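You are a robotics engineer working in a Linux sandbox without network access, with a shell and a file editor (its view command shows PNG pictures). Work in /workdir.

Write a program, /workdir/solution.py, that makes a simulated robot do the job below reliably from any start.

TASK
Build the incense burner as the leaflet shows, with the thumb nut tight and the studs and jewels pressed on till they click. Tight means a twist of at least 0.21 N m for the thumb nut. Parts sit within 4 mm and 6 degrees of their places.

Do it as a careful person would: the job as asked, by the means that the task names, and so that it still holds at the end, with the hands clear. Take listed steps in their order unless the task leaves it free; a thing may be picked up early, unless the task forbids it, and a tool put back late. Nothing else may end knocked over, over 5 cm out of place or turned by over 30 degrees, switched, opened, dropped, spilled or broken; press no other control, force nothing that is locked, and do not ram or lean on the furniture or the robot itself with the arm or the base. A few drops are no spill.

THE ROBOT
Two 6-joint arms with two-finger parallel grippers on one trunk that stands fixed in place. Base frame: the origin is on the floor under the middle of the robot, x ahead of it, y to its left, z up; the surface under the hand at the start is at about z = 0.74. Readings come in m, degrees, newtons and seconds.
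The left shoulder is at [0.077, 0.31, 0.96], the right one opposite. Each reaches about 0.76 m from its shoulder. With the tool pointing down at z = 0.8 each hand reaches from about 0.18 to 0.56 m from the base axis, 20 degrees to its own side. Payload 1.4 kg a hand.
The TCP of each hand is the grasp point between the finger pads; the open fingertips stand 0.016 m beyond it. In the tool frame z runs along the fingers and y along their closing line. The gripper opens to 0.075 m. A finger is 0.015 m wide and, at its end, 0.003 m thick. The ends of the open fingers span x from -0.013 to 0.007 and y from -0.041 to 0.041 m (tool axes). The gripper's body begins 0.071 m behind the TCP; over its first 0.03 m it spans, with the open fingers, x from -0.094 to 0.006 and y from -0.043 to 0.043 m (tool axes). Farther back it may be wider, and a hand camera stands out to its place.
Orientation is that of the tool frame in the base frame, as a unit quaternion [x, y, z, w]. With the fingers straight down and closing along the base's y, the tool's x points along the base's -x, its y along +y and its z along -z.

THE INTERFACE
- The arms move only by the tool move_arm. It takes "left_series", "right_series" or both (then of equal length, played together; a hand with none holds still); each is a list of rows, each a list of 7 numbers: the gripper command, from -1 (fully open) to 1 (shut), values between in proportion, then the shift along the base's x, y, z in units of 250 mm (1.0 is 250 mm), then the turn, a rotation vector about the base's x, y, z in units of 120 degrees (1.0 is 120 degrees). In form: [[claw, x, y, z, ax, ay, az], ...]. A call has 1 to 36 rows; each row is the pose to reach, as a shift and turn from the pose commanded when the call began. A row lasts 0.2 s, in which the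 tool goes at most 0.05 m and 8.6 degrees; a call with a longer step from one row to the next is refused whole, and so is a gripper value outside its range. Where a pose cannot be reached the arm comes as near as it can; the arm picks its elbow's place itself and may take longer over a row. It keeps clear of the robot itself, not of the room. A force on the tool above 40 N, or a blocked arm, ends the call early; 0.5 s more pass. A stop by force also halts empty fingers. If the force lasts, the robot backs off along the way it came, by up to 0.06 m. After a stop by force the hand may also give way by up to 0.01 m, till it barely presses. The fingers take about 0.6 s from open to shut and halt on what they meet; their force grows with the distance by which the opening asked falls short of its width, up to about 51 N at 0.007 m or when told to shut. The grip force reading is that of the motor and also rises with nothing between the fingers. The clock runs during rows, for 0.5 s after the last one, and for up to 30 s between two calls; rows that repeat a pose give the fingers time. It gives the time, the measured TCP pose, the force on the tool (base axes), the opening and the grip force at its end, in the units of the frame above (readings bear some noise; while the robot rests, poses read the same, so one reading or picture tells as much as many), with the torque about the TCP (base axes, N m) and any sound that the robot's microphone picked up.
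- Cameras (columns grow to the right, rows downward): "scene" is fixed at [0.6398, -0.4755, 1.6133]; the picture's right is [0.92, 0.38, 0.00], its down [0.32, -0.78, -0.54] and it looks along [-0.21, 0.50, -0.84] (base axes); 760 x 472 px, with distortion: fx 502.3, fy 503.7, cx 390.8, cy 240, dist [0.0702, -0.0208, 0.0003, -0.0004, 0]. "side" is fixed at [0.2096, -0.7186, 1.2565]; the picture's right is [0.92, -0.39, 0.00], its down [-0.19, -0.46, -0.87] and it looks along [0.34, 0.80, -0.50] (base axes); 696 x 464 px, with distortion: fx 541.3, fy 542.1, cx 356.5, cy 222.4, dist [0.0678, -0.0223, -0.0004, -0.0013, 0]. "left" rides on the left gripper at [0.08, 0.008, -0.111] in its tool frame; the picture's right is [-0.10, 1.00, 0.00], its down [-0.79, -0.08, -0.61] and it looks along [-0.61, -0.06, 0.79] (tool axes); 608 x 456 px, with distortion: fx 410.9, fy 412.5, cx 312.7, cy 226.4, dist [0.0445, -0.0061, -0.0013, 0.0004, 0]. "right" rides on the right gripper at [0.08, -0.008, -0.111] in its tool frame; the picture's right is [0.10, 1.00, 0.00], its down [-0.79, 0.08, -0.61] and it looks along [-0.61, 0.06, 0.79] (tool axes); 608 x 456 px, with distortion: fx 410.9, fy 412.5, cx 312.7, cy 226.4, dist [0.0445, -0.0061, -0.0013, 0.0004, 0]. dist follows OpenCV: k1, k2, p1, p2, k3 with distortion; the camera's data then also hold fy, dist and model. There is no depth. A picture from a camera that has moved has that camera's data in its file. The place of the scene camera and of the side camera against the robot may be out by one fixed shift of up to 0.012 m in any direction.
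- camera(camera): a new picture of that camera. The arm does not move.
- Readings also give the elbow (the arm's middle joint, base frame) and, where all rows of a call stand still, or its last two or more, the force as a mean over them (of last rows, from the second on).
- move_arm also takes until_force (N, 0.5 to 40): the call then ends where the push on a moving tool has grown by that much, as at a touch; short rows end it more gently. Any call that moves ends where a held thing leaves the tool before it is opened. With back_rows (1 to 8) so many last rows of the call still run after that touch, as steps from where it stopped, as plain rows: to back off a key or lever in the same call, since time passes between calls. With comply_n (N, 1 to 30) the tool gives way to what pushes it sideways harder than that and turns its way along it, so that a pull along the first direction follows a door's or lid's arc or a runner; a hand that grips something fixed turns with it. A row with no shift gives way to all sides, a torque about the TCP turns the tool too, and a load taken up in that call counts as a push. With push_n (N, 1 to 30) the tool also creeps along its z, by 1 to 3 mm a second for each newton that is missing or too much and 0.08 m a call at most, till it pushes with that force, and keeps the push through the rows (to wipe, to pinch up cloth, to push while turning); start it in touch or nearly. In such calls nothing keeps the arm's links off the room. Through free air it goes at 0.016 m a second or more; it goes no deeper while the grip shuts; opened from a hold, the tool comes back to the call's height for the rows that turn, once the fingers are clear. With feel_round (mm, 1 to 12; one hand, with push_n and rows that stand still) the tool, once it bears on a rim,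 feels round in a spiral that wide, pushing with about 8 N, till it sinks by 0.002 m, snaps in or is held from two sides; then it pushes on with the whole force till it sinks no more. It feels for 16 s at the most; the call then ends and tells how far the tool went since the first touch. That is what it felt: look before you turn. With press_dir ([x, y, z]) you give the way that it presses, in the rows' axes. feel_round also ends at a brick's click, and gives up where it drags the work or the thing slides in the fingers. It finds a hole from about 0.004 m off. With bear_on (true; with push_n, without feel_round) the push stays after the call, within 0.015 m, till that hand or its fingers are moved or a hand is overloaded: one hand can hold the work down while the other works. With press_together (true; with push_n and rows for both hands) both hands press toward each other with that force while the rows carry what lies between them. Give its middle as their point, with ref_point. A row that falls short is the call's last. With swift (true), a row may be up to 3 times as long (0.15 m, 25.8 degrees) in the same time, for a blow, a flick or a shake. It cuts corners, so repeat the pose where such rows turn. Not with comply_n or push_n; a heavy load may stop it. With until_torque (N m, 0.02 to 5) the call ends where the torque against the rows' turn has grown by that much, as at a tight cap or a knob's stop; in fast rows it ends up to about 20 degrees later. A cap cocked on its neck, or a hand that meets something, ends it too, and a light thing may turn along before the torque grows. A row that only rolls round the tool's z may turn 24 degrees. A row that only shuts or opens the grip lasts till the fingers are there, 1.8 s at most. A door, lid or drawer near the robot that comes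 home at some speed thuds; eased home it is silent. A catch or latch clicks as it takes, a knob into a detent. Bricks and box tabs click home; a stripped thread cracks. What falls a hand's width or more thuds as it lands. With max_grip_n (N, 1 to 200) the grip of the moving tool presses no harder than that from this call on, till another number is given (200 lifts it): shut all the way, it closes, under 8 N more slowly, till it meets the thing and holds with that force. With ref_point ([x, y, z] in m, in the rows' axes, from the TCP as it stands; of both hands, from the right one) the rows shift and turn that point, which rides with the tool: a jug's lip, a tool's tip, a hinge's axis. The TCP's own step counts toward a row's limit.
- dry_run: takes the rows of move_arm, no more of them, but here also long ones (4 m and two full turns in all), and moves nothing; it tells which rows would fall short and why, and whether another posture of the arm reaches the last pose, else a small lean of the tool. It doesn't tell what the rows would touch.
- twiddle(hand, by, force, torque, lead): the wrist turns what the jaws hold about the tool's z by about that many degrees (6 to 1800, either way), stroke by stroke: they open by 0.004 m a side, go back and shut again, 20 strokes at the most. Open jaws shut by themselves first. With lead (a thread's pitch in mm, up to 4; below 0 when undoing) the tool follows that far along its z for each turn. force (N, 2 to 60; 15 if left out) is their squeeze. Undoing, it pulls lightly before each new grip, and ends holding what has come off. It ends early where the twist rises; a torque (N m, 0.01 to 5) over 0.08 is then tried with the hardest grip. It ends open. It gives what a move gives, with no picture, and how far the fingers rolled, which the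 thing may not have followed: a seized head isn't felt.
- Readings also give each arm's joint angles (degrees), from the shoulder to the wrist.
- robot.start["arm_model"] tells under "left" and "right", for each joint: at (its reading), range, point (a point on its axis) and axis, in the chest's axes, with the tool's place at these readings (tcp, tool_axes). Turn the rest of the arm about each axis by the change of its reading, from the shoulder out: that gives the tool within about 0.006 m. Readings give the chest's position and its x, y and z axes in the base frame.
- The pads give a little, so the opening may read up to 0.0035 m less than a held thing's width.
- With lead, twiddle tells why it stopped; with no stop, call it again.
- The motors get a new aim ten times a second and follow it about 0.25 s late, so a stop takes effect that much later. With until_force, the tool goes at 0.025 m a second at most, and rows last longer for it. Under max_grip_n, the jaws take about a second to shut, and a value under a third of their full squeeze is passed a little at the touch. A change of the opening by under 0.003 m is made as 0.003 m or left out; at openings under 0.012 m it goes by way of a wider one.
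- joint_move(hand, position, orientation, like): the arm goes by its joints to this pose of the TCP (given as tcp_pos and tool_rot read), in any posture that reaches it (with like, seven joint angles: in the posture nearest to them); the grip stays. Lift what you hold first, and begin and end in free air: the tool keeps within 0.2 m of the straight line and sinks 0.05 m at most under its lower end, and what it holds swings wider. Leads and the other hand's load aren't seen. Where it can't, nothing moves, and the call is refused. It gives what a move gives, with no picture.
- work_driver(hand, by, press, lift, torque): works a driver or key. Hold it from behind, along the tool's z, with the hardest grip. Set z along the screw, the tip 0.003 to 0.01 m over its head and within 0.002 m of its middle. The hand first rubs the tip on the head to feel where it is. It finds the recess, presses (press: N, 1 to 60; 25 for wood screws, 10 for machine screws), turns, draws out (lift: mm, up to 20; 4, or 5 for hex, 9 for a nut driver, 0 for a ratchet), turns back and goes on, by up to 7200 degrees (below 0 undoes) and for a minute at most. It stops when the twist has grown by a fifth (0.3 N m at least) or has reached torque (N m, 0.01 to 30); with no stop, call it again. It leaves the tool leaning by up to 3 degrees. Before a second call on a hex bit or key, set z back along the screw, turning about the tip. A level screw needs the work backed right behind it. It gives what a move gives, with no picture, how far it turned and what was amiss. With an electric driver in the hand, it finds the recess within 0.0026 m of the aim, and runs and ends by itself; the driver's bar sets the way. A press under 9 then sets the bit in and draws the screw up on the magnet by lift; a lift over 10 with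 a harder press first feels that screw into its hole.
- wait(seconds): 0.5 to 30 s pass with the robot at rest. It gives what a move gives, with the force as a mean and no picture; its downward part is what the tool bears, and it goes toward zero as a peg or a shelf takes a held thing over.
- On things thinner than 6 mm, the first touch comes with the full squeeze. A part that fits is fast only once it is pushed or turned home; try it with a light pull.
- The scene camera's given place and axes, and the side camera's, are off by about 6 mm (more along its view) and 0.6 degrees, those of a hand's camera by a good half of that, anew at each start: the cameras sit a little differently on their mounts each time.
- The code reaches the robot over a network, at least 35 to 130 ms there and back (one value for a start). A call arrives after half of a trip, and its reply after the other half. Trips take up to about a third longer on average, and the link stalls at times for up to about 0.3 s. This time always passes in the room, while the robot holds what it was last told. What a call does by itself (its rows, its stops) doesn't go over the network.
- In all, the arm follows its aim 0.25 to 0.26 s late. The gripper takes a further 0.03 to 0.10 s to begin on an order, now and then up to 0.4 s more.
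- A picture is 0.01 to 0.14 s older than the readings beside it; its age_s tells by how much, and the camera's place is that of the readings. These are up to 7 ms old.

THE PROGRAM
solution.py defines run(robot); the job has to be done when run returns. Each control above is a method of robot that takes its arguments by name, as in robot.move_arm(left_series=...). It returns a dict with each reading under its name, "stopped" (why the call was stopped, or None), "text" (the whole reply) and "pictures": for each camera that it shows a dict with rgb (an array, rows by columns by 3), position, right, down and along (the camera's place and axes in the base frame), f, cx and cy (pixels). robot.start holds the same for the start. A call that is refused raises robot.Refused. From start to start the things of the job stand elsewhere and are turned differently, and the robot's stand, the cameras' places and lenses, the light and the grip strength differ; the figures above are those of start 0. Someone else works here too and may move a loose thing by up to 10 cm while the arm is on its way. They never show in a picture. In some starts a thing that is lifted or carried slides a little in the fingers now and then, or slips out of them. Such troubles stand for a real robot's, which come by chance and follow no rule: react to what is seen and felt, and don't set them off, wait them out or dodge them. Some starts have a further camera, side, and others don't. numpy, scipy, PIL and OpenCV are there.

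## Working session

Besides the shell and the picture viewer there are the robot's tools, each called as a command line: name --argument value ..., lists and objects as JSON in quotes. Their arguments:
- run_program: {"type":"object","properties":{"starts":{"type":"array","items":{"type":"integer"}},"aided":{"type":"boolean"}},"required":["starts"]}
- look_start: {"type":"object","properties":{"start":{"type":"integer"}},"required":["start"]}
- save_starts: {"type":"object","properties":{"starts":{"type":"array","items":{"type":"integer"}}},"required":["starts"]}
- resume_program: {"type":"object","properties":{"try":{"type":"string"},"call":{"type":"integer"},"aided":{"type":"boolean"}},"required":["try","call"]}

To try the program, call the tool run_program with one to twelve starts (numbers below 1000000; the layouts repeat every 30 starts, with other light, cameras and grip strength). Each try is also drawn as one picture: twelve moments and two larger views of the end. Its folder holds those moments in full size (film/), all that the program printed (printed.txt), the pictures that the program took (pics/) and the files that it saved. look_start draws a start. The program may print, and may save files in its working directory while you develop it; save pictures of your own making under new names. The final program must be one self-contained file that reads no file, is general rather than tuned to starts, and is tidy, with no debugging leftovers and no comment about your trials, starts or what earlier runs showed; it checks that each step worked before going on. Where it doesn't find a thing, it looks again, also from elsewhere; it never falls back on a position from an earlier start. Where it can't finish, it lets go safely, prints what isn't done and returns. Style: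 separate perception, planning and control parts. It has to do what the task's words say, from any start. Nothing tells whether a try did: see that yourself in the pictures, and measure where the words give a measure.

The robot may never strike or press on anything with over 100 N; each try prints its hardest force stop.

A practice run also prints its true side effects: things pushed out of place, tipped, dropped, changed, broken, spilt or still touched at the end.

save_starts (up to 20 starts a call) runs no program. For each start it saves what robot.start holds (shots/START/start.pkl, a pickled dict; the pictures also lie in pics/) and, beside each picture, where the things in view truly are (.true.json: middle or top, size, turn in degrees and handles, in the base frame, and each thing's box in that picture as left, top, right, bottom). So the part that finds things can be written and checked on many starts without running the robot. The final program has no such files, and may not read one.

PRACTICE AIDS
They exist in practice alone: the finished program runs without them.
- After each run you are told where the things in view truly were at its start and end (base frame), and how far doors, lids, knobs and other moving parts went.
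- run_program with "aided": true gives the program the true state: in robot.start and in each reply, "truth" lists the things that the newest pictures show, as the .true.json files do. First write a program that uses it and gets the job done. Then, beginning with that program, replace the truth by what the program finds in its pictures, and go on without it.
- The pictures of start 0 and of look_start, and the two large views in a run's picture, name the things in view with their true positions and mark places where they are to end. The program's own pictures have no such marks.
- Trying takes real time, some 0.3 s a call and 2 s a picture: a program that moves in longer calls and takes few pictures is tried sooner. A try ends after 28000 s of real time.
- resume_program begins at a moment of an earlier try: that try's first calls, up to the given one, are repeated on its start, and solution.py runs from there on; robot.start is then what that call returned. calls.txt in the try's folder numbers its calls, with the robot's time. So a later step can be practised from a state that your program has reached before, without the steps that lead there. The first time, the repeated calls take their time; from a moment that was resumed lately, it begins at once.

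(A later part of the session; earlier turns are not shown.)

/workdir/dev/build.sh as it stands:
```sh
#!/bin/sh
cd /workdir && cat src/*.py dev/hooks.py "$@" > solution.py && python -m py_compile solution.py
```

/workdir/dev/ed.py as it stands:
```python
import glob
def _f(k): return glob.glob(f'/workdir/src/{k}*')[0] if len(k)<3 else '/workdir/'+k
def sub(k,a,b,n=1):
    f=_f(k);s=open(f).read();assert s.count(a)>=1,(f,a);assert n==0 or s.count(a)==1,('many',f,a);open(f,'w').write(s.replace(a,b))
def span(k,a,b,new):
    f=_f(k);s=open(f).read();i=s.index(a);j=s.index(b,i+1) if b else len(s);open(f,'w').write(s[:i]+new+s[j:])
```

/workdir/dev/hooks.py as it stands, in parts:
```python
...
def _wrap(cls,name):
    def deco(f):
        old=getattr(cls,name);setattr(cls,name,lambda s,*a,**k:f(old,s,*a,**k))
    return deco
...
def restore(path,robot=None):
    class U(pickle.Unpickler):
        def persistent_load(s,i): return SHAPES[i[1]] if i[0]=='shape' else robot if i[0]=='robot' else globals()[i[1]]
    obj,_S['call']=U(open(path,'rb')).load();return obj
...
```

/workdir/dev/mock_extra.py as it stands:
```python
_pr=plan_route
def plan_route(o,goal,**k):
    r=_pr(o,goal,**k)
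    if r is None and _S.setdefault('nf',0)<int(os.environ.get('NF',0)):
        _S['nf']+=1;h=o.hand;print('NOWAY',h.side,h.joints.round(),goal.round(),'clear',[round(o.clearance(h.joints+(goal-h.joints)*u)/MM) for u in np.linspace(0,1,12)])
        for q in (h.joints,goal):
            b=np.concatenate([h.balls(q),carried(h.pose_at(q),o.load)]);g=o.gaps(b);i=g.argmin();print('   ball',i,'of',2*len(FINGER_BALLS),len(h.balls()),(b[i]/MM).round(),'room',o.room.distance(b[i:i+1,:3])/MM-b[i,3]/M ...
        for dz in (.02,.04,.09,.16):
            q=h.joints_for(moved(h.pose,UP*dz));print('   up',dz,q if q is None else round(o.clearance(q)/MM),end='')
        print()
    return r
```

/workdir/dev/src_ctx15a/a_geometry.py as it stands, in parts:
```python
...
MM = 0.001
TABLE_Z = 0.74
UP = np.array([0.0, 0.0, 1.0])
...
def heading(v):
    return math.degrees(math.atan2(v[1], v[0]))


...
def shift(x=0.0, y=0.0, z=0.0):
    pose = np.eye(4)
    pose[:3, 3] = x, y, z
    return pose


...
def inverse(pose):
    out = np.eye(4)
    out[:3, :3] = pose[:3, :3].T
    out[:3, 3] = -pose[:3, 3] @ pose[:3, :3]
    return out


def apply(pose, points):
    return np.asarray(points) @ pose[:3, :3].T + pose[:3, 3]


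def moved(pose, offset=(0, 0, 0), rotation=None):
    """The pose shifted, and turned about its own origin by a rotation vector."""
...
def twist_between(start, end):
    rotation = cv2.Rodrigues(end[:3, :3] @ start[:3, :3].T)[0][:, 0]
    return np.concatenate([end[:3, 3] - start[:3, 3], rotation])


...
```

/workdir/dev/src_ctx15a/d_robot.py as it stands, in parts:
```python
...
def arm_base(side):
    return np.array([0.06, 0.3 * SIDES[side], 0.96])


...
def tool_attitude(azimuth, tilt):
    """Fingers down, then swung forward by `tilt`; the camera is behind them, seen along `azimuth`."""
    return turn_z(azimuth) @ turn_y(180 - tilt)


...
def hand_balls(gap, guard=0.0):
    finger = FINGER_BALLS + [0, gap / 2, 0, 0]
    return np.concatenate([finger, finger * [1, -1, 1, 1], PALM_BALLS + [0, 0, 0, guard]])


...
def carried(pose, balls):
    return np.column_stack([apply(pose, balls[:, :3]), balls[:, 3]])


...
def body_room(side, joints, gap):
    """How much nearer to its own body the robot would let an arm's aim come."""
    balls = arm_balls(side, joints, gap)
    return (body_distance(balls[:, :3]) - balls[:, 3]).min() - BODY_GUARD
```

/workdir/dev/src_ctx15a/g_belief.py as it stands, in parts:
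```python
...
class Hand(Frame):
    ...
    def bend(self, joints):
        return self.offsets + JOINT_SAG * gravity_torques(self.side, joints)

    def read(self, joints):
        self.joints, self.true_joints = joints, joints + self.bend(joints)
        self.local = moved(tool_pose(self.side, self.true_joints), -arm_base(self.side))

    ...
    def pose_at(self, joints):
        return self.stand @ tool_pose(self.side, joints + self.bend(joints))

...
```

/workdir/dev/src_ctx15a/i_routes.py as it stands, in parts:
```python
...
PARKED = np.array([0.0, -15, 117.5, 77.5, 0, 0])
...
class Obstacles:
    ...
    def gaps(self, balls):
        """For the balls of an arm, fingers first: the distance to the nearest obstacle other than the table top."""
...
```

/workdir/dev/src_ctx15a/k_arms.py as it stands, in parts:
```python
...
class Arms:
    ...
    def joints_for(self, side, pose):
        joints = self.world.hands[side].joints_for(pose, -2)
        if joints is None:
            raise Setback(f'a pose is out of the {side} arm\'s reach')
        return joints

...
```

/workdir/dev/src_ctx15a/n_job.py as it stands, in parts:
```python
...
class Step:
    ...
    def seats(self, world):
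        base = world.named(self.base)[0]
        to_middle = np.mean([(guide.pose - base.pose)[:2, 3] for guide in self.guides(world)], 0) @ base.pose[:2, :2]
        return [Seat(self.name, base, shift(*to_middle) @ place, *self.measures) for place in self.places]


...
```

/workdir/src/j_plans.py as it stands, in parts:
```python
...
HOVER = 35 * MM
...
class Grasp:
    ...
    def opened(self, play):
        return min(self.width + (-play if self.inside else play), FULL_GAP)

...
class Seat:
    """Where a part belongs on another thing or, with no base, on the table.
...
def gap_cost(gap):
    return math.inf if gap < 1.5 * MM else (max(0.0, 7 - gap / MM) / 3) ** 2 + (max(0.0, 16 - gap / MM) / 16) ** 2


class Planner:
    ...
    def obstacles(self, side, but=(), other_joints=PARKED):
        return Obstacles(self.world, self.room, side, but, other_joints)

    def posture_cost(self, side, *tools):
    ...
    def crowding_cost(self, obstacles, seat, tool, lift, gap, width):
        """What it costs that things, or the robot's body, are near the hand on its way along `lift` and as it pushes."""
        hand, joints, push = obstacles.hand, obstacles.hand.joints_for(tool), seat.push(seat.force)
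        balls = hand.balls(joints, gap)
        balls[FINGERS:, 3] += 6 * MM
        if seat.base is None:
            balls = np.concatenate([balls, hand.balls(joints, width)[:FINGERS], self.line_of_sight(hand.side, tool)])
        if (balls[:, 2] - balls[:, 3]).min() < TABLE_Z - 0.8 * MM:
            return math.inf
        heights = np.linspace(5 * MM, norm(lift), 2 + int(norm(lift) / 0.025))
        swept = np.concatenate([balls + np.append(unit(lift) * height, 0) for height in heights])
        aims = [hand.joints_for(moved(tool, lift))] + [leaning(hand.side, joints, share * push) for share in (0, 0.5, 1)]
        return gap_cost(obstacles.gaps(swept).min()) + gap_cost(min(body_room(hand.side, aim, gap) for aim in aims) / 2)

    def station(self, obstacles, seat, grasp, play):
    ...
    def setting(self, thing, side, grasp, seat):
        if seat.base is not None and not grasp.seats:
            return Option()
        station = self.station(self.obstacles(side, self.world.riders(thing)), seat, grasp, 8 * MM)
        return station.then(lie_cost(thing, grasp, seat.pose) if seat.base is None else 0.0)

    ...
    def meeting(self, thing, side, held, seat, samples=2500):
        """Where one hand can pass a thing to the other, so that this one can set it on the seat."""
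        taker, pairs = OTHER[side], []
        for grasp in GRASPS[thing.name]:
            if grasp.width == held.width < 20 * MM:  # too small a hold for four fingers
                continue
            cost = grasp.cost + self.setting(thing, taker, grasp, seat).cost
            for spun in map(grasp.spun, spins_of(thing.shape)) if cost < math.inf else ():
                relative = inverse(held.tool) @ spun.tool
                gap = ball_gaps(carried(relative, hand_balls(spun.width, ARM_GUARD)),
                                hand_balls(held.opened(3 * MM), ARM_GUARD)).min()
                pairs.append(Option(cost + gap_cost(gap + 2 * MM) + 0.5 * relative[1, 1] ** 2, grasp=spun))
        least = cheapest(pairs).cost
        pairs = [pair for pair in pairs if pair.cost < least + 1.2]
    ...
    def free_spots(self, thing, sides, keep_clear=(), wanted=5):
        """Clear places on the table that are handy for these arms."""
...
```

```bash
cd /workdir; grep "##" runs/055_start338/log.txt | sed -n '14,32p' | cut -c1-140; cat dev/mock.py | head -60; ls runs/055_start338/cp | tail -30 | tr '\n' ' '
```

```text
[172] ## fit stud right cost 0.2 tilt 24 [42. 50. 81. 26.  1.  1.]
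[199] ## DONE stud [ 0.3 -0.   0.8 -0.1 -0.1 -0. ] clicked cpu 66
[199] ## move stud right cost 19.8 tilt 0 [217.  27. 749.] to [279. -80. 750.]
[220] ## pass cost 11.1 [ 389. -156. 1021.]
[240] ## lay stud left [274. -72. 770.] lie 145
[249] ## move stud right cost 6.8 tilt -40 [280. -83. 749.] to [322.  44. 760.]
[267] ## pass cost 2.6 [308. 185. 870.]
[285] ## fit stud left cost 0.3 tilt 15 [-45.  31. 114.  21.  -5.  14.]
[310] ## DONE stud [ 0.2 -0.1  0.6 -0.  -0.   0. ] clicked cpu 92
[310] ## move stud right cost 15.3 tilt 55 [ 357. -165.  746.] to [322. 160. 760.]
[315] ## SETBACK the stud lies another way round
[315] ## move stud left cost 22.9 tilt 0 [ 358. -159.  746.] to [279. -20. 750.]
[323] ## SETBACK the left arm is blocked
[323] ## move stud right cost 10.6 tilt 0 [ 358. -159.  746.] to [323. 160. 760.]
[342] ## SETBACK there is no room to put the stud down
[342] ## SETBACK there is no room to put the stud down
[342] ## SETBACK there is no room to put the stud down
[342] ## SETBACK there is no room to put the stud down
[342] ## SETBACK there is no room to put the stud down
# offline smoke test of planner + job logic: mock.py CHECKPOINT_GLOB [first]   (perfect motion, no perception)
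import glob,sys,os
paths=sorted(glob.glob(os.path.abspath(sys.argv[1])))
os.makedirs('/tmp/mock/%d'%os.getpid(),exist_ok=True);os.chdir('/tmp/mock/%d'%os.getpid())
for f in sorted(glob.glob('/workdir/src/*.py'))+['/workdir/dev/hooks.py']: exec(compile(open(f).read(),f,'exec'))
checkpoint=lambda *a:None
class Mock:
    class Refused(Exception): pass
    def __init__(s): s.start={};s.stop={};s.twist=0
    def move_arm(s,**k):
        A=s.job.skills.arms;w=A.world;r=dict(stopped=None,text='',t=0)
        for side in SIDES:
            pose,gap=A.read[side],w.hands[side].gap
            if side+'_series' in k:
                rows=np.array(k[side+'_series']);d=np.diff(np.r_[np.zeros((1,6)),rows[:,1:]],axis=0)
                if np.linalg.norm(d[:,:3],axis=1).max()>.2 or np.linalg.norm(d[:,3:],axis=1).max()>8.9/120*1.25: raise s.Refused('step')
                for row in rows:
                    p=twisted(A.commanded[side],row[1:]*spread(250,120))
                    if solve_joints(side,p,-3) is None: r['text']='out of reach row 1: short by 0.01 m'
                    else: pose=p
                gap=(1-rows[-1,0])/2*FULL_GAP
                if abs(rows[-1,0])==1 and side in s.stop: gap=s.stop[side]
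                if 13<norm(A.push[side])<15 and len(rows)==7: r['text']+='\nheard: snap'
                if 'until_torque' in k: r['stopped']='torque'
            q=cv2.Rodrigues(pose[:3,:3])[0][:,0];a=norm(q)
            r.update({side+'_tcp_pos':pose[:3,3],side+'_tool_rot':np.r_[q/a*math.sin(a/2),math.cos(a/2)],side+'_finger_gap':gap,side+'_force':[0,0,0],side+'_grasp_force':0,side+'_wrist_torque':[0,0,.5]})
        return r
@_wrap(Arms,'_stages')
def _(old,s,side,aims,pushes): return [(c,a,pushes[-1]) for c,a,_ in old(s,side,aims,[0*p for p in pushes])]
import types;Arms.picture=lambda s,name,*a:types.SimpleNamespace(name=name)
ScrewFitting.LEAST_DEPTH=.002;JewelFitting.LEAST_DEPTH=.0015
World.track=lambda s,*a,**k:True
Skills.lose=Skills.search=World.lies_otherwise=World.detect=World.map_table=World.rests_at=Fitting.bears_on_gate=lambda *a:None
@_wrap(Skills,'close_on')
def _(old,s,side,thing,grasp,*a): s.arms.robot._r.stop[side]=grasp.width;old(s,side,thing,grasp,*a)
@_wrap(Tightening,'grip')
def _(old,s): s.arms.robot._r.stop[s.side]=s.grasp.width;old(s)
if os.path.exists('/workdir/dev/mock_extra.py'): exec(open('/workdir/dev/mock_extra.py').read())
for path in paths:
    name=path.split('/')[-3];_LOG=open('/tmp/mock/%s.txt'%name,'w',buffering=1);t0=time.process_time()
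    m=Mock();job=m.job=restore(path,_Robot(m))[0];A=job.skills.arms
    A.free_lead={s:np.zeros(6) for s in SIDES};A.push={s:np.zeros(3) for s in SIDES};A.aim=dict(A.read);A.commanded=dict(A.aim)
    job.__dict__.setdefault('reworks',collections.Counter());job.__dict__.setdefault('hemmed_in',set());job.__dict__.setdefault('doubted',set());job.__dict__.setdefault('latest',None);job.world.__dict__.setdefault('last_seen',{});job.__dict__.setdefault('nut_tight',False);job.skills.__dict__.setdefault('foot_astray',False)
    if 'prepare' in globals(): prepare(job)
    try: job.build();res='ok'
    except Setback as e: res='FAIL %s'%e
    except Exception: res=traceback.format_exc()[-600:]
    L=open('/tmp/mock/%s.txt'%name).read().split('\n')
    print(name,res,'calls',_S['call'],'cpu %.0f'%(time.process_time()-t0),'moves',sum('## move' in l for l in L),dict(collections.Counter(l.split('SETBACK')[1][:50] for l in L if 'SETBACK' in l and 'torque' not in l)),flush=True)
0037_stud_t81.3.pkl 0086_stud_t144.9.pkl 0141_stud_t233.4.pkl 0199_stud_t319.2.pkl 0249_stud_t403.2.pkl 0310_stud_t495.5.pkl 0315_stud_t513.1.pkl 0323_stud_t541.0.pkl 0342_end_t568.4.pkl 0342_stud_t568.4.pkl 
```

```bash
cd /workdir; ls dev/mock_extra.py; cat > dev/t62.py <<'E'
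import glob,sys,os,time
PS=[sorted(glob.glob(os.path.abspath(a)))[0] for a in sys.argv[1:]];os.chdir('/tmp/mock/r')
for f in sorted(glob.glob('/workdir/src/*.py'))+['/workdir/dev/hooks.py']: exec(compile(open(f).read(),f,'exec'))
np.set_printoptions(precision=1,suppress=True)
for p in PS:
    job=restore(p)[0];w=job.world;P=job.planner;P.unrest=0;print(p[14:])
    for side,load in job.skills.loads.items():
        thing,grasp=load.thing,load.grasp;spots=P.free_spots(thing,[side]);print(side,np.array(spots)/MM,thing.local[:3,3]/MM,vars(P.room))
        for spot in spots[:2]:
          for tilt in (-35, -25, -10, 10, 25, 40, 45, 50):
            attitude = tool_attitude(heading(spot - arm_base(side)), tilt)
            pose, balls = attitude @ inverse(grasp.tool), carried(attitude, hand_balls(grasp.width))
            a,b=apply(pose, thing.shape.cloud)[:, 2].min(), (balls[:, 2] - balls[:, 3]).min() - MM
            seat = Seat(thing.name, None, moved(pose, spot + UP * (TABLE_Z - min(a,b))), HOVER, spins=[np.eye(4)])
            tool=seat.pose@grasp.tool;h=w.hands[side];j=h.joints_for(tool)
            bb=None if j is None else h.balls(j,grasp.opened(8*MM))
            print(tilt,round(a/MM,1),round(b/MM,1),P.posture_cost(side,tool),P.setting(thing,side,grasp,seat).cost,None if j is None else ((bb[:,2]-bb[:,3]).min()/MM,P.obstacles(side,[thing]).gaps(bb+[0,0,.01,0]).min()/MM))
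E
python dev/t62.py 'runs/055_start338/cp/0342_stud*' | cut -c1-300; grep -c "no room" runs/055_start338/log.txt; sed -n '/^\[341\]/,$p' runs/055_start338/log.txt | cut -c1-200 | head -20
```

```text
dev/mock_extra.py
055_start338/cp/0342_stud_t568.4.pkl
right [[ 400. -360.    0.]
 [ 400. -420.    0.]
 [ 360. -320.    0.]
 [ 460. -380.    0.]
 [ 340. -240.    0.]] [-4.2  0.5 18.1] {'near': np.float64(0.16000000000000003), 'right': np.float64(-0.47999999999999987), 'left': np.float64(0.6200000000000011), 'front': np.float64(0.64), 'leaflet': (np.float64(-0.1599999999999996), np.float64(0.2900000000000005))}
-35 -25.4 -17.1 inf inf None
-25 -25.3 -17.7 0.30338020491594586 7.357812966036293 (np.float64(751.2774594260101), np.float64(43.703253808918))
-10 -24.7 -17.8 0.0015549002666880277 4.029632763161799 (np.float64(749.4365678809572), np.float64(45.909945610371125))
10 -23.9 -17.9 0.0014270326126413922 0.6971206642880152 (np.float64(747.4929279903592), np.float64(52.487884768430355))
25 -22.7 -17.9 0.0013415914472614395 1.804992136738629 (np.float64(746.0381930972961), np.float64(54.45438281443821))
40 -20.5 -17.0 0.1440071253846017 4.446914209396979 (np.float64(745.0432161108218), np.float64(54.609384783777706))
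45 -19.5 -16.4 0.515849314581585 5.651805531055268 (np.float64(744.6806327475634), np.float64(54.628509322358035))
50 -18.3 -17.1 1.0319013861397595 inf (np.float64(742.1963443958064), np.float64(54.604702588108346))
-35 -25.4 -17.1 inf inf None
-25 -25.3 -17.7 0.8187914389643971 inf (np.float64(751.425852041249), np.float64(-41.90188470468138))
-10 -24.7 -17.8 0.0016364938555244249 inf (np.float64(749.5826079971165), np.float64(-31.20896024126514))
10 -23.9 -17.9 0.0014865552115607872 inf (np.float64(747.6288092063988), np.float64(-12.238848391540726))
25 -22.7 -17.9 0.0013780553454732745 inf (np.float64(746.1677716701759), np.float64(0.2569511346037917))
40 -20.5 -17.0 0.008010198192105102 5.660373999145491 (np.float64(745.1661029105269), np.float64(10.293166415007674))
45 -19.5 -16.4 0.1826860136420836 5.35088644140769 (np.float64(744.8001226096775), np.float64(19.126932285738377))
50 -18.3 -17.1 0.5320365561506962 inf (np.float64(742.2392575464311), np.float64(23.26307805366641))
20
```

```bash
cd /workdir; cat dev/mock_extra.py | head; (python dev/mock.py 'runs/054_start278/cp/0221*' > /tmp/a1 2>&1 & python dev/mock.py 'runs/054_start272/cp/0331*' > /tmp/a2 2>&1; wait); cat /tmp/a1 /tmp/a2; grep "##" /tmp/mock/054_start278.txt | head -16 | cut -c1-120;  grep "##" /tmp/mock/054_start272.txt | head -8 | cut -c1-120; cat dev/x9.py
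```

```text
_pr=plan_route
def plan_route(o,goal,**k):
    r=_pr(o,goal,**k)
    if r is None and _S.setdefault('nf',0)<int(os.environ.get('NF',0)):
        _S['nf']+=1;h=o.hand;print('NOWAY',h.side,h.joints.round(),goal.round(),'clear',[round(o.clearance(h.joints+(goal-h.joints)*u)/MM) for u in np.linspace(0,1,12)])
        for q in (h.joints,goal):
            b=np.concatenate([h.balls(q),carried(h.pose_at(q),o.load)]);g=o.gaps(b);i=g.argmin();print('   ball',i,'of',2*len(FINGER_BALLS),len(h.balls()),(b[i]/MM).round(),'room',o.room.distance(b[i:i+1,:3])/MM-b[i,3]/MM,'arm',ball_gaps(b[i:i+1],o.other_arm)/MM)
        for dz in (.02,.04,.09,.16):
            q=h.joints_for(moved(h.pose,UP*dz));print('   up',dz,q if q is None else round(o.clearance(q)/MM),end='')
        print()
054_start278 ok calls 651 cpu 84 moves 22 {}
054_start272 ok calls 696 cpu 33 moves 19 {}
[221] ## move stud left cost 11.0 tilt 0 [212.  24. 749.] to [339. 381. 746.]
[229] ## lay stud left [318. 518. 756.] lie 90
[238] ## move stud left cost 11.2 tilt 0 [320. 520. 746.] to [320. 479. 746.]
[245] ## lay stud left [320. 480. 760.] lie 90
[253] ## move stud right cost 14.0 tilt 0 [ 353. -163.  746.] to [280. -21. 746.]
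[262] ## lay stud right [277. -11. 758.] lie 90
[271] ## move stud left cost 10.7 tilt 55 [320. 480. 746.] to [320. 161. 760.]
[278] ## pass cost 3.7 [ 444.  131. 1019.]
[290] ## fit stud right cost 0.4 tilt 20 [ 59.  62.  56.  50.  14. -40.]
[310] ## DONE stud [-0.1 -0.   0.   0.   0.   0. ] clicked cpu 65
[310] ## move stud left cost 11.7 tilt 65 [280. -20. 746.] to [320.  45. 760.]
[319] ## pass cost 3.6 [350. 169. 950.]
[331] ## fit stud right cost 0.4 tilt 30 [ 50.  33. 112.   8.  12. -18.]
[351] ## DONE stud [-0.   0.1  0.   0.   0.   0. ] clicked cpu 67
[351] ## move jewel right cost 0.5 tilt 10 [254.  82. 746.] to [378.  69. 771.]
[357] ## fit jewel right cost 0.5 tilt 10 [ 38.  41. 106.  -2.  27.  10.]
[331] ## move stud left cost 11.8 tilt 0 [658.  47. 746.] to [260. -39. 746.]
[338] ## pass cost 23.4 [494.  42. 967.]
[349] ## lay stud right [260. -26. 757.] lie 90
[356] ## move stud right cost 9.9 tilt 65 [260. -40. 746.] to [306. -13. 760.]
[362] ## pass cost 4.0 [ 356. -178. 1048.]
[374] ## fit stud left cost 0.4 tilt 15 [-51.  36. 103.  28. -10.  34.]
[394] ## DONE stud [-0.1 -0.1  0.   0.   0.   0. ] clicked cpu 23
[394] ## move jewel right cost 0.5 tilt 10 [291. -87. 746.] to [364.  12. 771.]
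def experiment(robot):
    LEAFLET[:]=LEAFLET[:1];Job.MOVES_PER_CHORE=16
    if robot.start['t']>1: job=resume(robot)[0]
    else: job=Job(robot);job.skills.survey()
    try: job.build();say('ALL DONE');print('studs only: done',[t.name for t in job.unclicked()])
    except Setback as e: say('GAVE UP');print('gave up',e)
    job.withdraw();checkpoint((job,),'end')
```

```bash
cd /workdir; cp dev/mock_extra.py /tmp/mock_extra.bak; cat >> dev/mock_extra.py <<'E'
if os.environ.get('DBG'):
    @_wrap(Job,'put_aside')
    def _(old,s,side,seats=()):
        load=s.skills.loads[side];P=s.planner;h=s.world.hands[side]
        if seats and load.thing.name=='stud':
            print('off',twist_between(load.planned.tool,load.grasp.tool).round(4))
            for g in (load.planned,load.grasp):
                best=[]
                for spin in seats[0].spins:
                    tool=seats[0].pose@spin@g.tool;c=P.posture_cost(side,tool)
                    if c<1e9:
                        b=np.concatenate([h.balls(h.joints_for(tool),g.opened(8*MM)),h.balls(h.joints_for(tool),g.width)]);best.append((round(c,1),round(float(tool[2,1]),2),round(float((b[:,2]-b[:,3]).min())/MM,1)))
                print(P.setting(load.thing,side,g,seats[0]).cost,[b for b in best if abs(b[1])<.3])
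        old(s,side,seats)
        if load.thing.name=='stud': os._exit(0)
E
(DBG=1 python -u dev/mock.py 'runs/054_start278/cp/0221*' > /tmp/a1 2>&1 & DBG=1 python -u dev/mock.py 'runs/054_start272/cp/0331*' > /tmp/a2 2>&1; wait); cat /tmp/a1 /tmp/a2 | sed 's/np.float64//g'; grep -n "PAD =\|FINGER_OUTLINE =\|FINGER_BALLS =" -A2 src/*.py
```

```text
off [ 0. -0. -0. -0.  0.  0.]
inf [((0.6), 0.0, 738.6), ((1.1), 0.26, 736.1), ((0.7), -0.26, 735.6)]
inf [((0.6), 0.0, 738.6), ((1.1), 0.26, 736.1), ((0.7), -0.26, 735.5)]
off [ 0. -0. -0.  0.  0.  0.]
inf [((0.3), 0.0, 738.6), ((0.1), 0.26, 735.6), ((0.5), -0.26, 736.0)]
inf [((0.3), 0.0, 738.6), ((0.1), 0.26, 735.5), ((0.5), -0.26, 736.0)]
src/d_robot.py:8:PAD = np.array([0, 0, 11]) * MM
src/d_robot.py-9-ARM_GUARD = 38 * MM  # the robot keeps its arms this far apart, all but the fingers
src/d_robot.py-10-BODY_GUARD = 18 * MM  # and this far from its body
--
src/d_robot.py:23:FINGER_OUTLINE = np.array([(-31.1, 0.8, -13.0), (-5.6, -0.2, 15.0), (5.5, 0.15, 16.3), (6.3, 2.6, 16.7),
src/d_robot.py-24-                           (6.35, 7.5, -11.3), (6.5, 20.7, -43.4)]) * MM
src/d_robot.py-25-FINGER_BASE = np.array([(6, 2, -71), (6, 25, -71), (6, 24, -52), (-60, 2, -55), (-60, 24, -58)]) * MM
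--
src/d_robot.py:122:FINGER_BALLS = _finger_balls()
src/d_robot.py-123-FINGERS = 2 * len(FINGER_BALLS)
src/d_robot.py-124-PALM_BALLS = np.array([(x, y, -87, 17) for x in (-10, -33, -56, -79) for y in (-33, -11, 11, 33)]
```

```bash
cd /workdir; sed -n '/^class Hand/,/^class [A-Z]/p' src/g_belief.py | head -70; sed -n 105,140p src/d_robot.py
```

```text
class Hand(Frame):
    """The true tool frame: the joints' readings plus unknown offsets and the sag under gravity."""

    def __init__(self, side):
        super().__init__(Frame(None, shift(*arm_base(side))), np.eye(4))
        self.side, self.gap = side, FULL_GAP
        self.joints, self.offsets = np.zeros(6), np.zeros(6)

    def bend(self, joints):
        return self.offsets + JOINT_SAG * gravity_torques(self.side, joints)

    def read(self, joints):
        self.joints, self.true_joints = joints, joints + self.bend(joints)
        self.local = moved(tool_pose(self.side, self.true_joints), -arm_base(self.side))

    def sensitivity(self):
        return arm_jacobian(self.side, self.true_joints)

    def correct(self, change):
        self.offsets = self.offsets + np.degrees(change)
        self.read(self.joints)

    @property
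    def stand(self):
        """Carries the arm's model to where the arm truly stands."""
        return self.parent.local @ shift(*-arm_base(self.side))

    def pose_at(self, joints):
        return self.stand @ tool_pose(self.side, joints + self.bend(joints))

    def joints_for(self, pose, margin=0.0):
        """The readings at which the tool truly has this pose, or None if it is out of reach."""
        joints = solve_joints(self.side, inverse(self.stand) @ pose, -10)
        if joints is None or joint_margin(joints - self.offsets) < margin:
            return None
        return joints - self.bend(joints - self.offsets)

    def balls(self, joints=None, gap=None):
        joints = self.true_joints + (0 if joints is None else joints - self.joints)
        return carried(self.stand, arm_balls(self.side, joints, self.gap if gap is None else gap))


class Belief:
    centres = np.array([points[0], (points[1] + points[2]) / 2, (points[2] + points[3]) / 2, points[4],
                        apply(tool, [-0.044, 0, -0.136]), apply(tool, [-0.024, 0, -0.076])])
    weights = np.outer(LINK_MASSES, -9.81 * UP)
    return np.array([axes[j] @ np.cross(centres[j:] - points[j], weights[j:]).sum(0) for j in range(6)])


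def _finger_balls():
    balls = []
    for z, back in ((14.8, -4.5), (11, -8), (6.5, -12), (1, -16.5), (-6, -22), (-15, -31), (-27, -46), (-43, -66),
                    (-59, -85)):
        radius = np.interp(-z, [-16, 11, 43, 59], [1.3, 3.75, 10.3, 12])
        count = math.ceil((6.4 - radius - back) / (1.3 * radius + 2)) + 1
        balls += [(x, radius, z, radius) for x in np.linspace(6.4 - radius, back, count)]
    return np.array(balls) * MM


# The hand as balls (x, y, z, radius): one finger, then its rail, racks, motor, and camera on its stalk.
FINGER_BALLS = _finger_balls()
FINGERS = 2 * len(FINGER_BALLS)
PALM_BALLS = np.array([(x, y, -87, 17) for x in (-10, -33, -56, -79) for y in (-33, -11, 11, 33)]
                      + [(-72, y, -72, 12) for y in (-14, 0, 14)] + [(-44, 0, z, 35) for z in (-125, -160)]
                      + [(12, 0, -148, 11), (34, 0, -141, 11), (56, 0, -134, 11), (86, 0, -121, 28)]) * MM


def hand_balls(gap, guard=0.0):
    finger = FINGER_BALLS + [0, gap / 2, 0, 0]
    return np.concatenate([finger, finger * [1, -1, 1, 1], PALM_BALLS + [0, 0, 0, guard]])


def link_balls(points, axes):
    """Balls round the elbow, the forearm, the wrist and the motor that stands out from it."""
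    centres = np.concatenate([np.linspace(points[2], points[3], 6), np.linspace(points[3], points[4], 3)[1:],
                              [points[4] + 0.067 * axes[4]]])
    return np.column_stack([centres, np.full(len(centres), 0.045)])
```

```bash
cd /workdir; cat > dev/t63.py <<'E'
import glob,sys,os,time
PS=[sorted(glob.glob(os.path.abspath(a)))[0] for a in sys.argv[1:]];os.chdir('/tmp/mock/r')
for f in sorted(glob.glob('/workdir/src/*.py'))+['/workdir/dev/hooks.py']: exec(compile(open(f).read(),f,'exec'))
np.set_printoptions(precision=1,suppress=True)
job=restore(PS[0])[0];w=job.world;h=w.hands['left'];h.read(PARKED)
for r in (.2,.28,.36,.44,.52,.6):
    for tilt in (0,30):
        tool=shift(.077+r,.31,.76)@tool_attitude(0,tilt);j=h.joints_for(tool)
        if j is None: continue
        print(r,tilt,(h.balls(j,.02)[0,:3]-carried(tool,hand_balls(.02))[0,:3])/MM,(h.pose_at(j)-tool)[:3,3]/MM)
t=time.time()
for i in range(1000): h.balls(j)
print(time.time()-t);t=time.time()
for i in range(1000): h.bend(j)
print(time.time()-t)
E
python dev/t63.py 'runs/054_start278/cp/0221*'; grep -n "\.balls(" src/*.py
```

```text
0.2 0 [-0.6 -0.   0.2] [-0. -0. -0.]
0.2 30 [0.8 0.  0.3] [-0.1 -0.  -0. ]
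0.28 0 [-0.  -0.   0.7] [-0. -0. -0.]
0.28 30 [1.3 0.  0.8] [-0.1 -0.  -0. ]
0.36 0 [0.6 0.  1.5] [-0. -0. -0.]
0.36 30 [1.9 0.  1.5] [-0.1 -0.  -0. ]
0.44 0 [1.1 0.  2.6] [-0. -0. -0.]
0.44 30 [2.5 0.  2.5] [-0.1 -0.  -0. ]
0.52 30 [3.1 0.  3.7] [-0.1 -0.  -0. ]
0.06873440742492676
src/h_world.py:90:        return np.concatenate([hand.balls() for side, hand in self.hands.items() if side != picture.name])
src/i_routes.py:59:        self.other_arm = world.hands[OTHER[side]].balls(other_joints)
src/i_routes.py:80:        balls = np.concatenate([self.hand.balls(joints), carried(self.hand.pose_at(joints), self.load)])
src/j_plans.py:182:        balls = hand.balls(joints, gap)
src/j_plans.py:185:            balls = np.concatenate([balls, hand.balls(joints, width)[:FINGERS], self.line_of_sight(hand.side, tool)])
src/j_plans.py:223:        return joints is not None and self.obstacles(side, [thing]).gaps(hand.balls(joints)).min() > -2 * MMAttributeError: 'NoneType' object has no attribute 'radians'

The above exception was the direct cause of the following exception:

Traceback (most recent call last):
  File "/workdir/dev/t63.py", line 14, in <module>
    for i in range(1000): h.bend(j)
                          ~~~~~~^^^
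  File "/workdir/src/g_belief.py", line 46, in bend
    return self.offsets + JOINT_SAG * gravity_torques(self.side, joints)
                                      ~~~~~~~~~~~~~~~^^^^^^^^^^^^^^^^^^^
  File "/workdir/src/d_robot.py", line 104, in gravity_torques
    tool, points, axes = arm_chain(side, joints)
                         ~~~~~~~~~^^^^^^^^^^^^^^
  File "/workdir/src/d_robot.py", line 39, in arm_chain
    turn, shoulder, elbow, pitch, yaw, roll = np.radians(joints)
                                              ~~~~~~~~~~^^^^^^^^
TypeError: loop of ufunc does not support argument 0 of type NoneType which has no callable radians method
```

```bash
cd /workdir; cat > /tmp/e2.py <<'E'
from ed import *
sub('g','''        joints = self.true_joints + (0 if joints is None else joints - self.joints)
''','''        joints = self.true_joints if joints is None else joints + self.bend(joints)
''')
sub('j','''        if (balls[:, 2] - balls[:, 3]).min() < TABLE_Z - 0.8 * MM:
            return math.inf
''','''        sunk = max(0.0, TABLE_Z - (balls[:, 2] - balls[:, 3]).min())
        if sunk > 3 * MM:
            return math.inf
''')
sub('j','''        return gap_cost(obstacles.gaps(swept).min()) + gap_cost(min(body_room(hand.side, aim, gap) for aim in aims) / 2)
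''','''        return (gap_cost(obstacles.gaps(swept).min()) + gap_cost(min(body_room(hand.side, aim, gap) for aim in aims) / 2)
                + (sunk / MM) ** 2)
''')
sub('j','''            if grasp.width == held.width < 20 * MM:  # too small a hold for four fingers
''','''            if grasp.width <= held.width < 20 * MM:  # no room is left for two more fingers
''')
sub('j','''that things, or the robot's body, are near the hand on its way along `lift` and as it pushes."""''','''that the table, things or the robot's body are near the hand along `lift` and as it pushes."""''')
E
PYTHONPATH=dev python /tmp/e2.py; cp /tmp/mock_extra.bak dev/mock_extra.py; cat dev/mockall.sh; ls /tmp/mock/*.out /tmp/*.out dev/*.out 2>/dev/null
(python dev/mock.py 'runs/054_start278/cp/0221*' > /tmp/a1 2>&1 & python dev/mock.py 'runs/054_start272/cp/0331*' > /tmp/a2 2>&1; wait); cat /tmp/a1 /tmp/a2; grep "##" /tmp/mock/054_start278.txt | head -14 | cut -c1-120;  grep "##" /tmp/mock/054_start272.txt | head -8 | cut -c1-120
```

```text
#!/bin/sh
cd /workdir; OMP_NUM_THREADS=1 OPENBLAS_NUM_THREADS=1 xargs -P2 -n1 python dev/mock.py < dev/cps.txt > $1 2>&1
054_start278 ok calls 634 cpu 91 moves 21 {}
054_start272 ok calls 688 cpu 31 moves 19 {}
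[221] ## move stud left cost 13.7 tilt 0 [212.  24. 749.] to [339. 381. 746.]
[229] ## lay stud left [337. 383. 758.] lie 90
[238] ## move stud left cost 10.7 tilt 55 [340. 380. 746.] to [320.  45. 760.]
[246] ## pass cost 4.2 [480. 170. 933.]
[258] ## fit stud right cost 0.6 tilt 25 [ 49.  39.  99.  28.  20. -49.]
[278] ## DONE stud [-0.   0.1  0.   0.   0.   0. ] clicked cpu 38
[278] ## move stud right cost 15.2 tilt 0 [ 353. -163.  746.] to [280. -19. 746.]
[287] ## lay stud right [280. -26. 760.] lie 90
[295] ## move stud right cost 12.2 tilt 70 [280. -20. 746.] to [320. 161. 760.]
[301] ## pass cost 4.4 [ 413. -137.  951.]
[313] ## fit stud left cost 0.9 tilt 25 [-23.  17. 138.  11. -20.  49.]
[333] ## DONE stud [ 0.1 -0.   0.   0.   0.   0. ] clicked cpu 70
[333] ## move jewel right cost 0.5 tilt 10 [254.  82. 746.] to [378.  69. 771.]
[340] ## fit jewel right cost 0.5 tilt 10 [ 38.  41. 106.  -2.  27.  10.]
[331] ## move stud left cost 13.3 tilt 0 [658.  47. 746.] to [260. -39. 746.]
[338] ## lay stud left [260. -33. 756.] lie 90
[347] ## move stud right cost 10.2 tilt 65 [260. -40. 746.] to [306. -13. 760.]
[356] ## pass cost 4.0 [470. -20. 993.]
[369] ## fit stud left cost 0.4 tilt 15 [-51.  36. 103.  28. -10.  34.]
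[388] ## DONE stud [-0.1 -0.1  0.   0.   0.   0. ] clicked cpu 19
[388] ## move jewel right cost 0.6 tilt 10 [291. -87. 746.] to [364.  12. 771.]
[396] ## fit jewel right cost 0.6 tilt 10 [ 33.  33. 119.  -9.  32.  -0.]
```

```bash
cd /workdir; head -3 dev/cps.txt; ls $(head -1 dev/cps.txt); (nice -n 15 sh dev/mockall.sh /tmp/mockall15.txt &) ; sh dev/build.sh dev/xlib.py dev/x9.py; python -c "import solution"
```

```text
runs/036_start210/cp/0037_stud_t85.4.pkl
runs/036_start211/cp/0037_stud_t78.4.pkl
runs/040_start212/cp/0037_stud_t82.3.pkl
runs/036_start210/cp/0037_stud_t85.4.pkl
```

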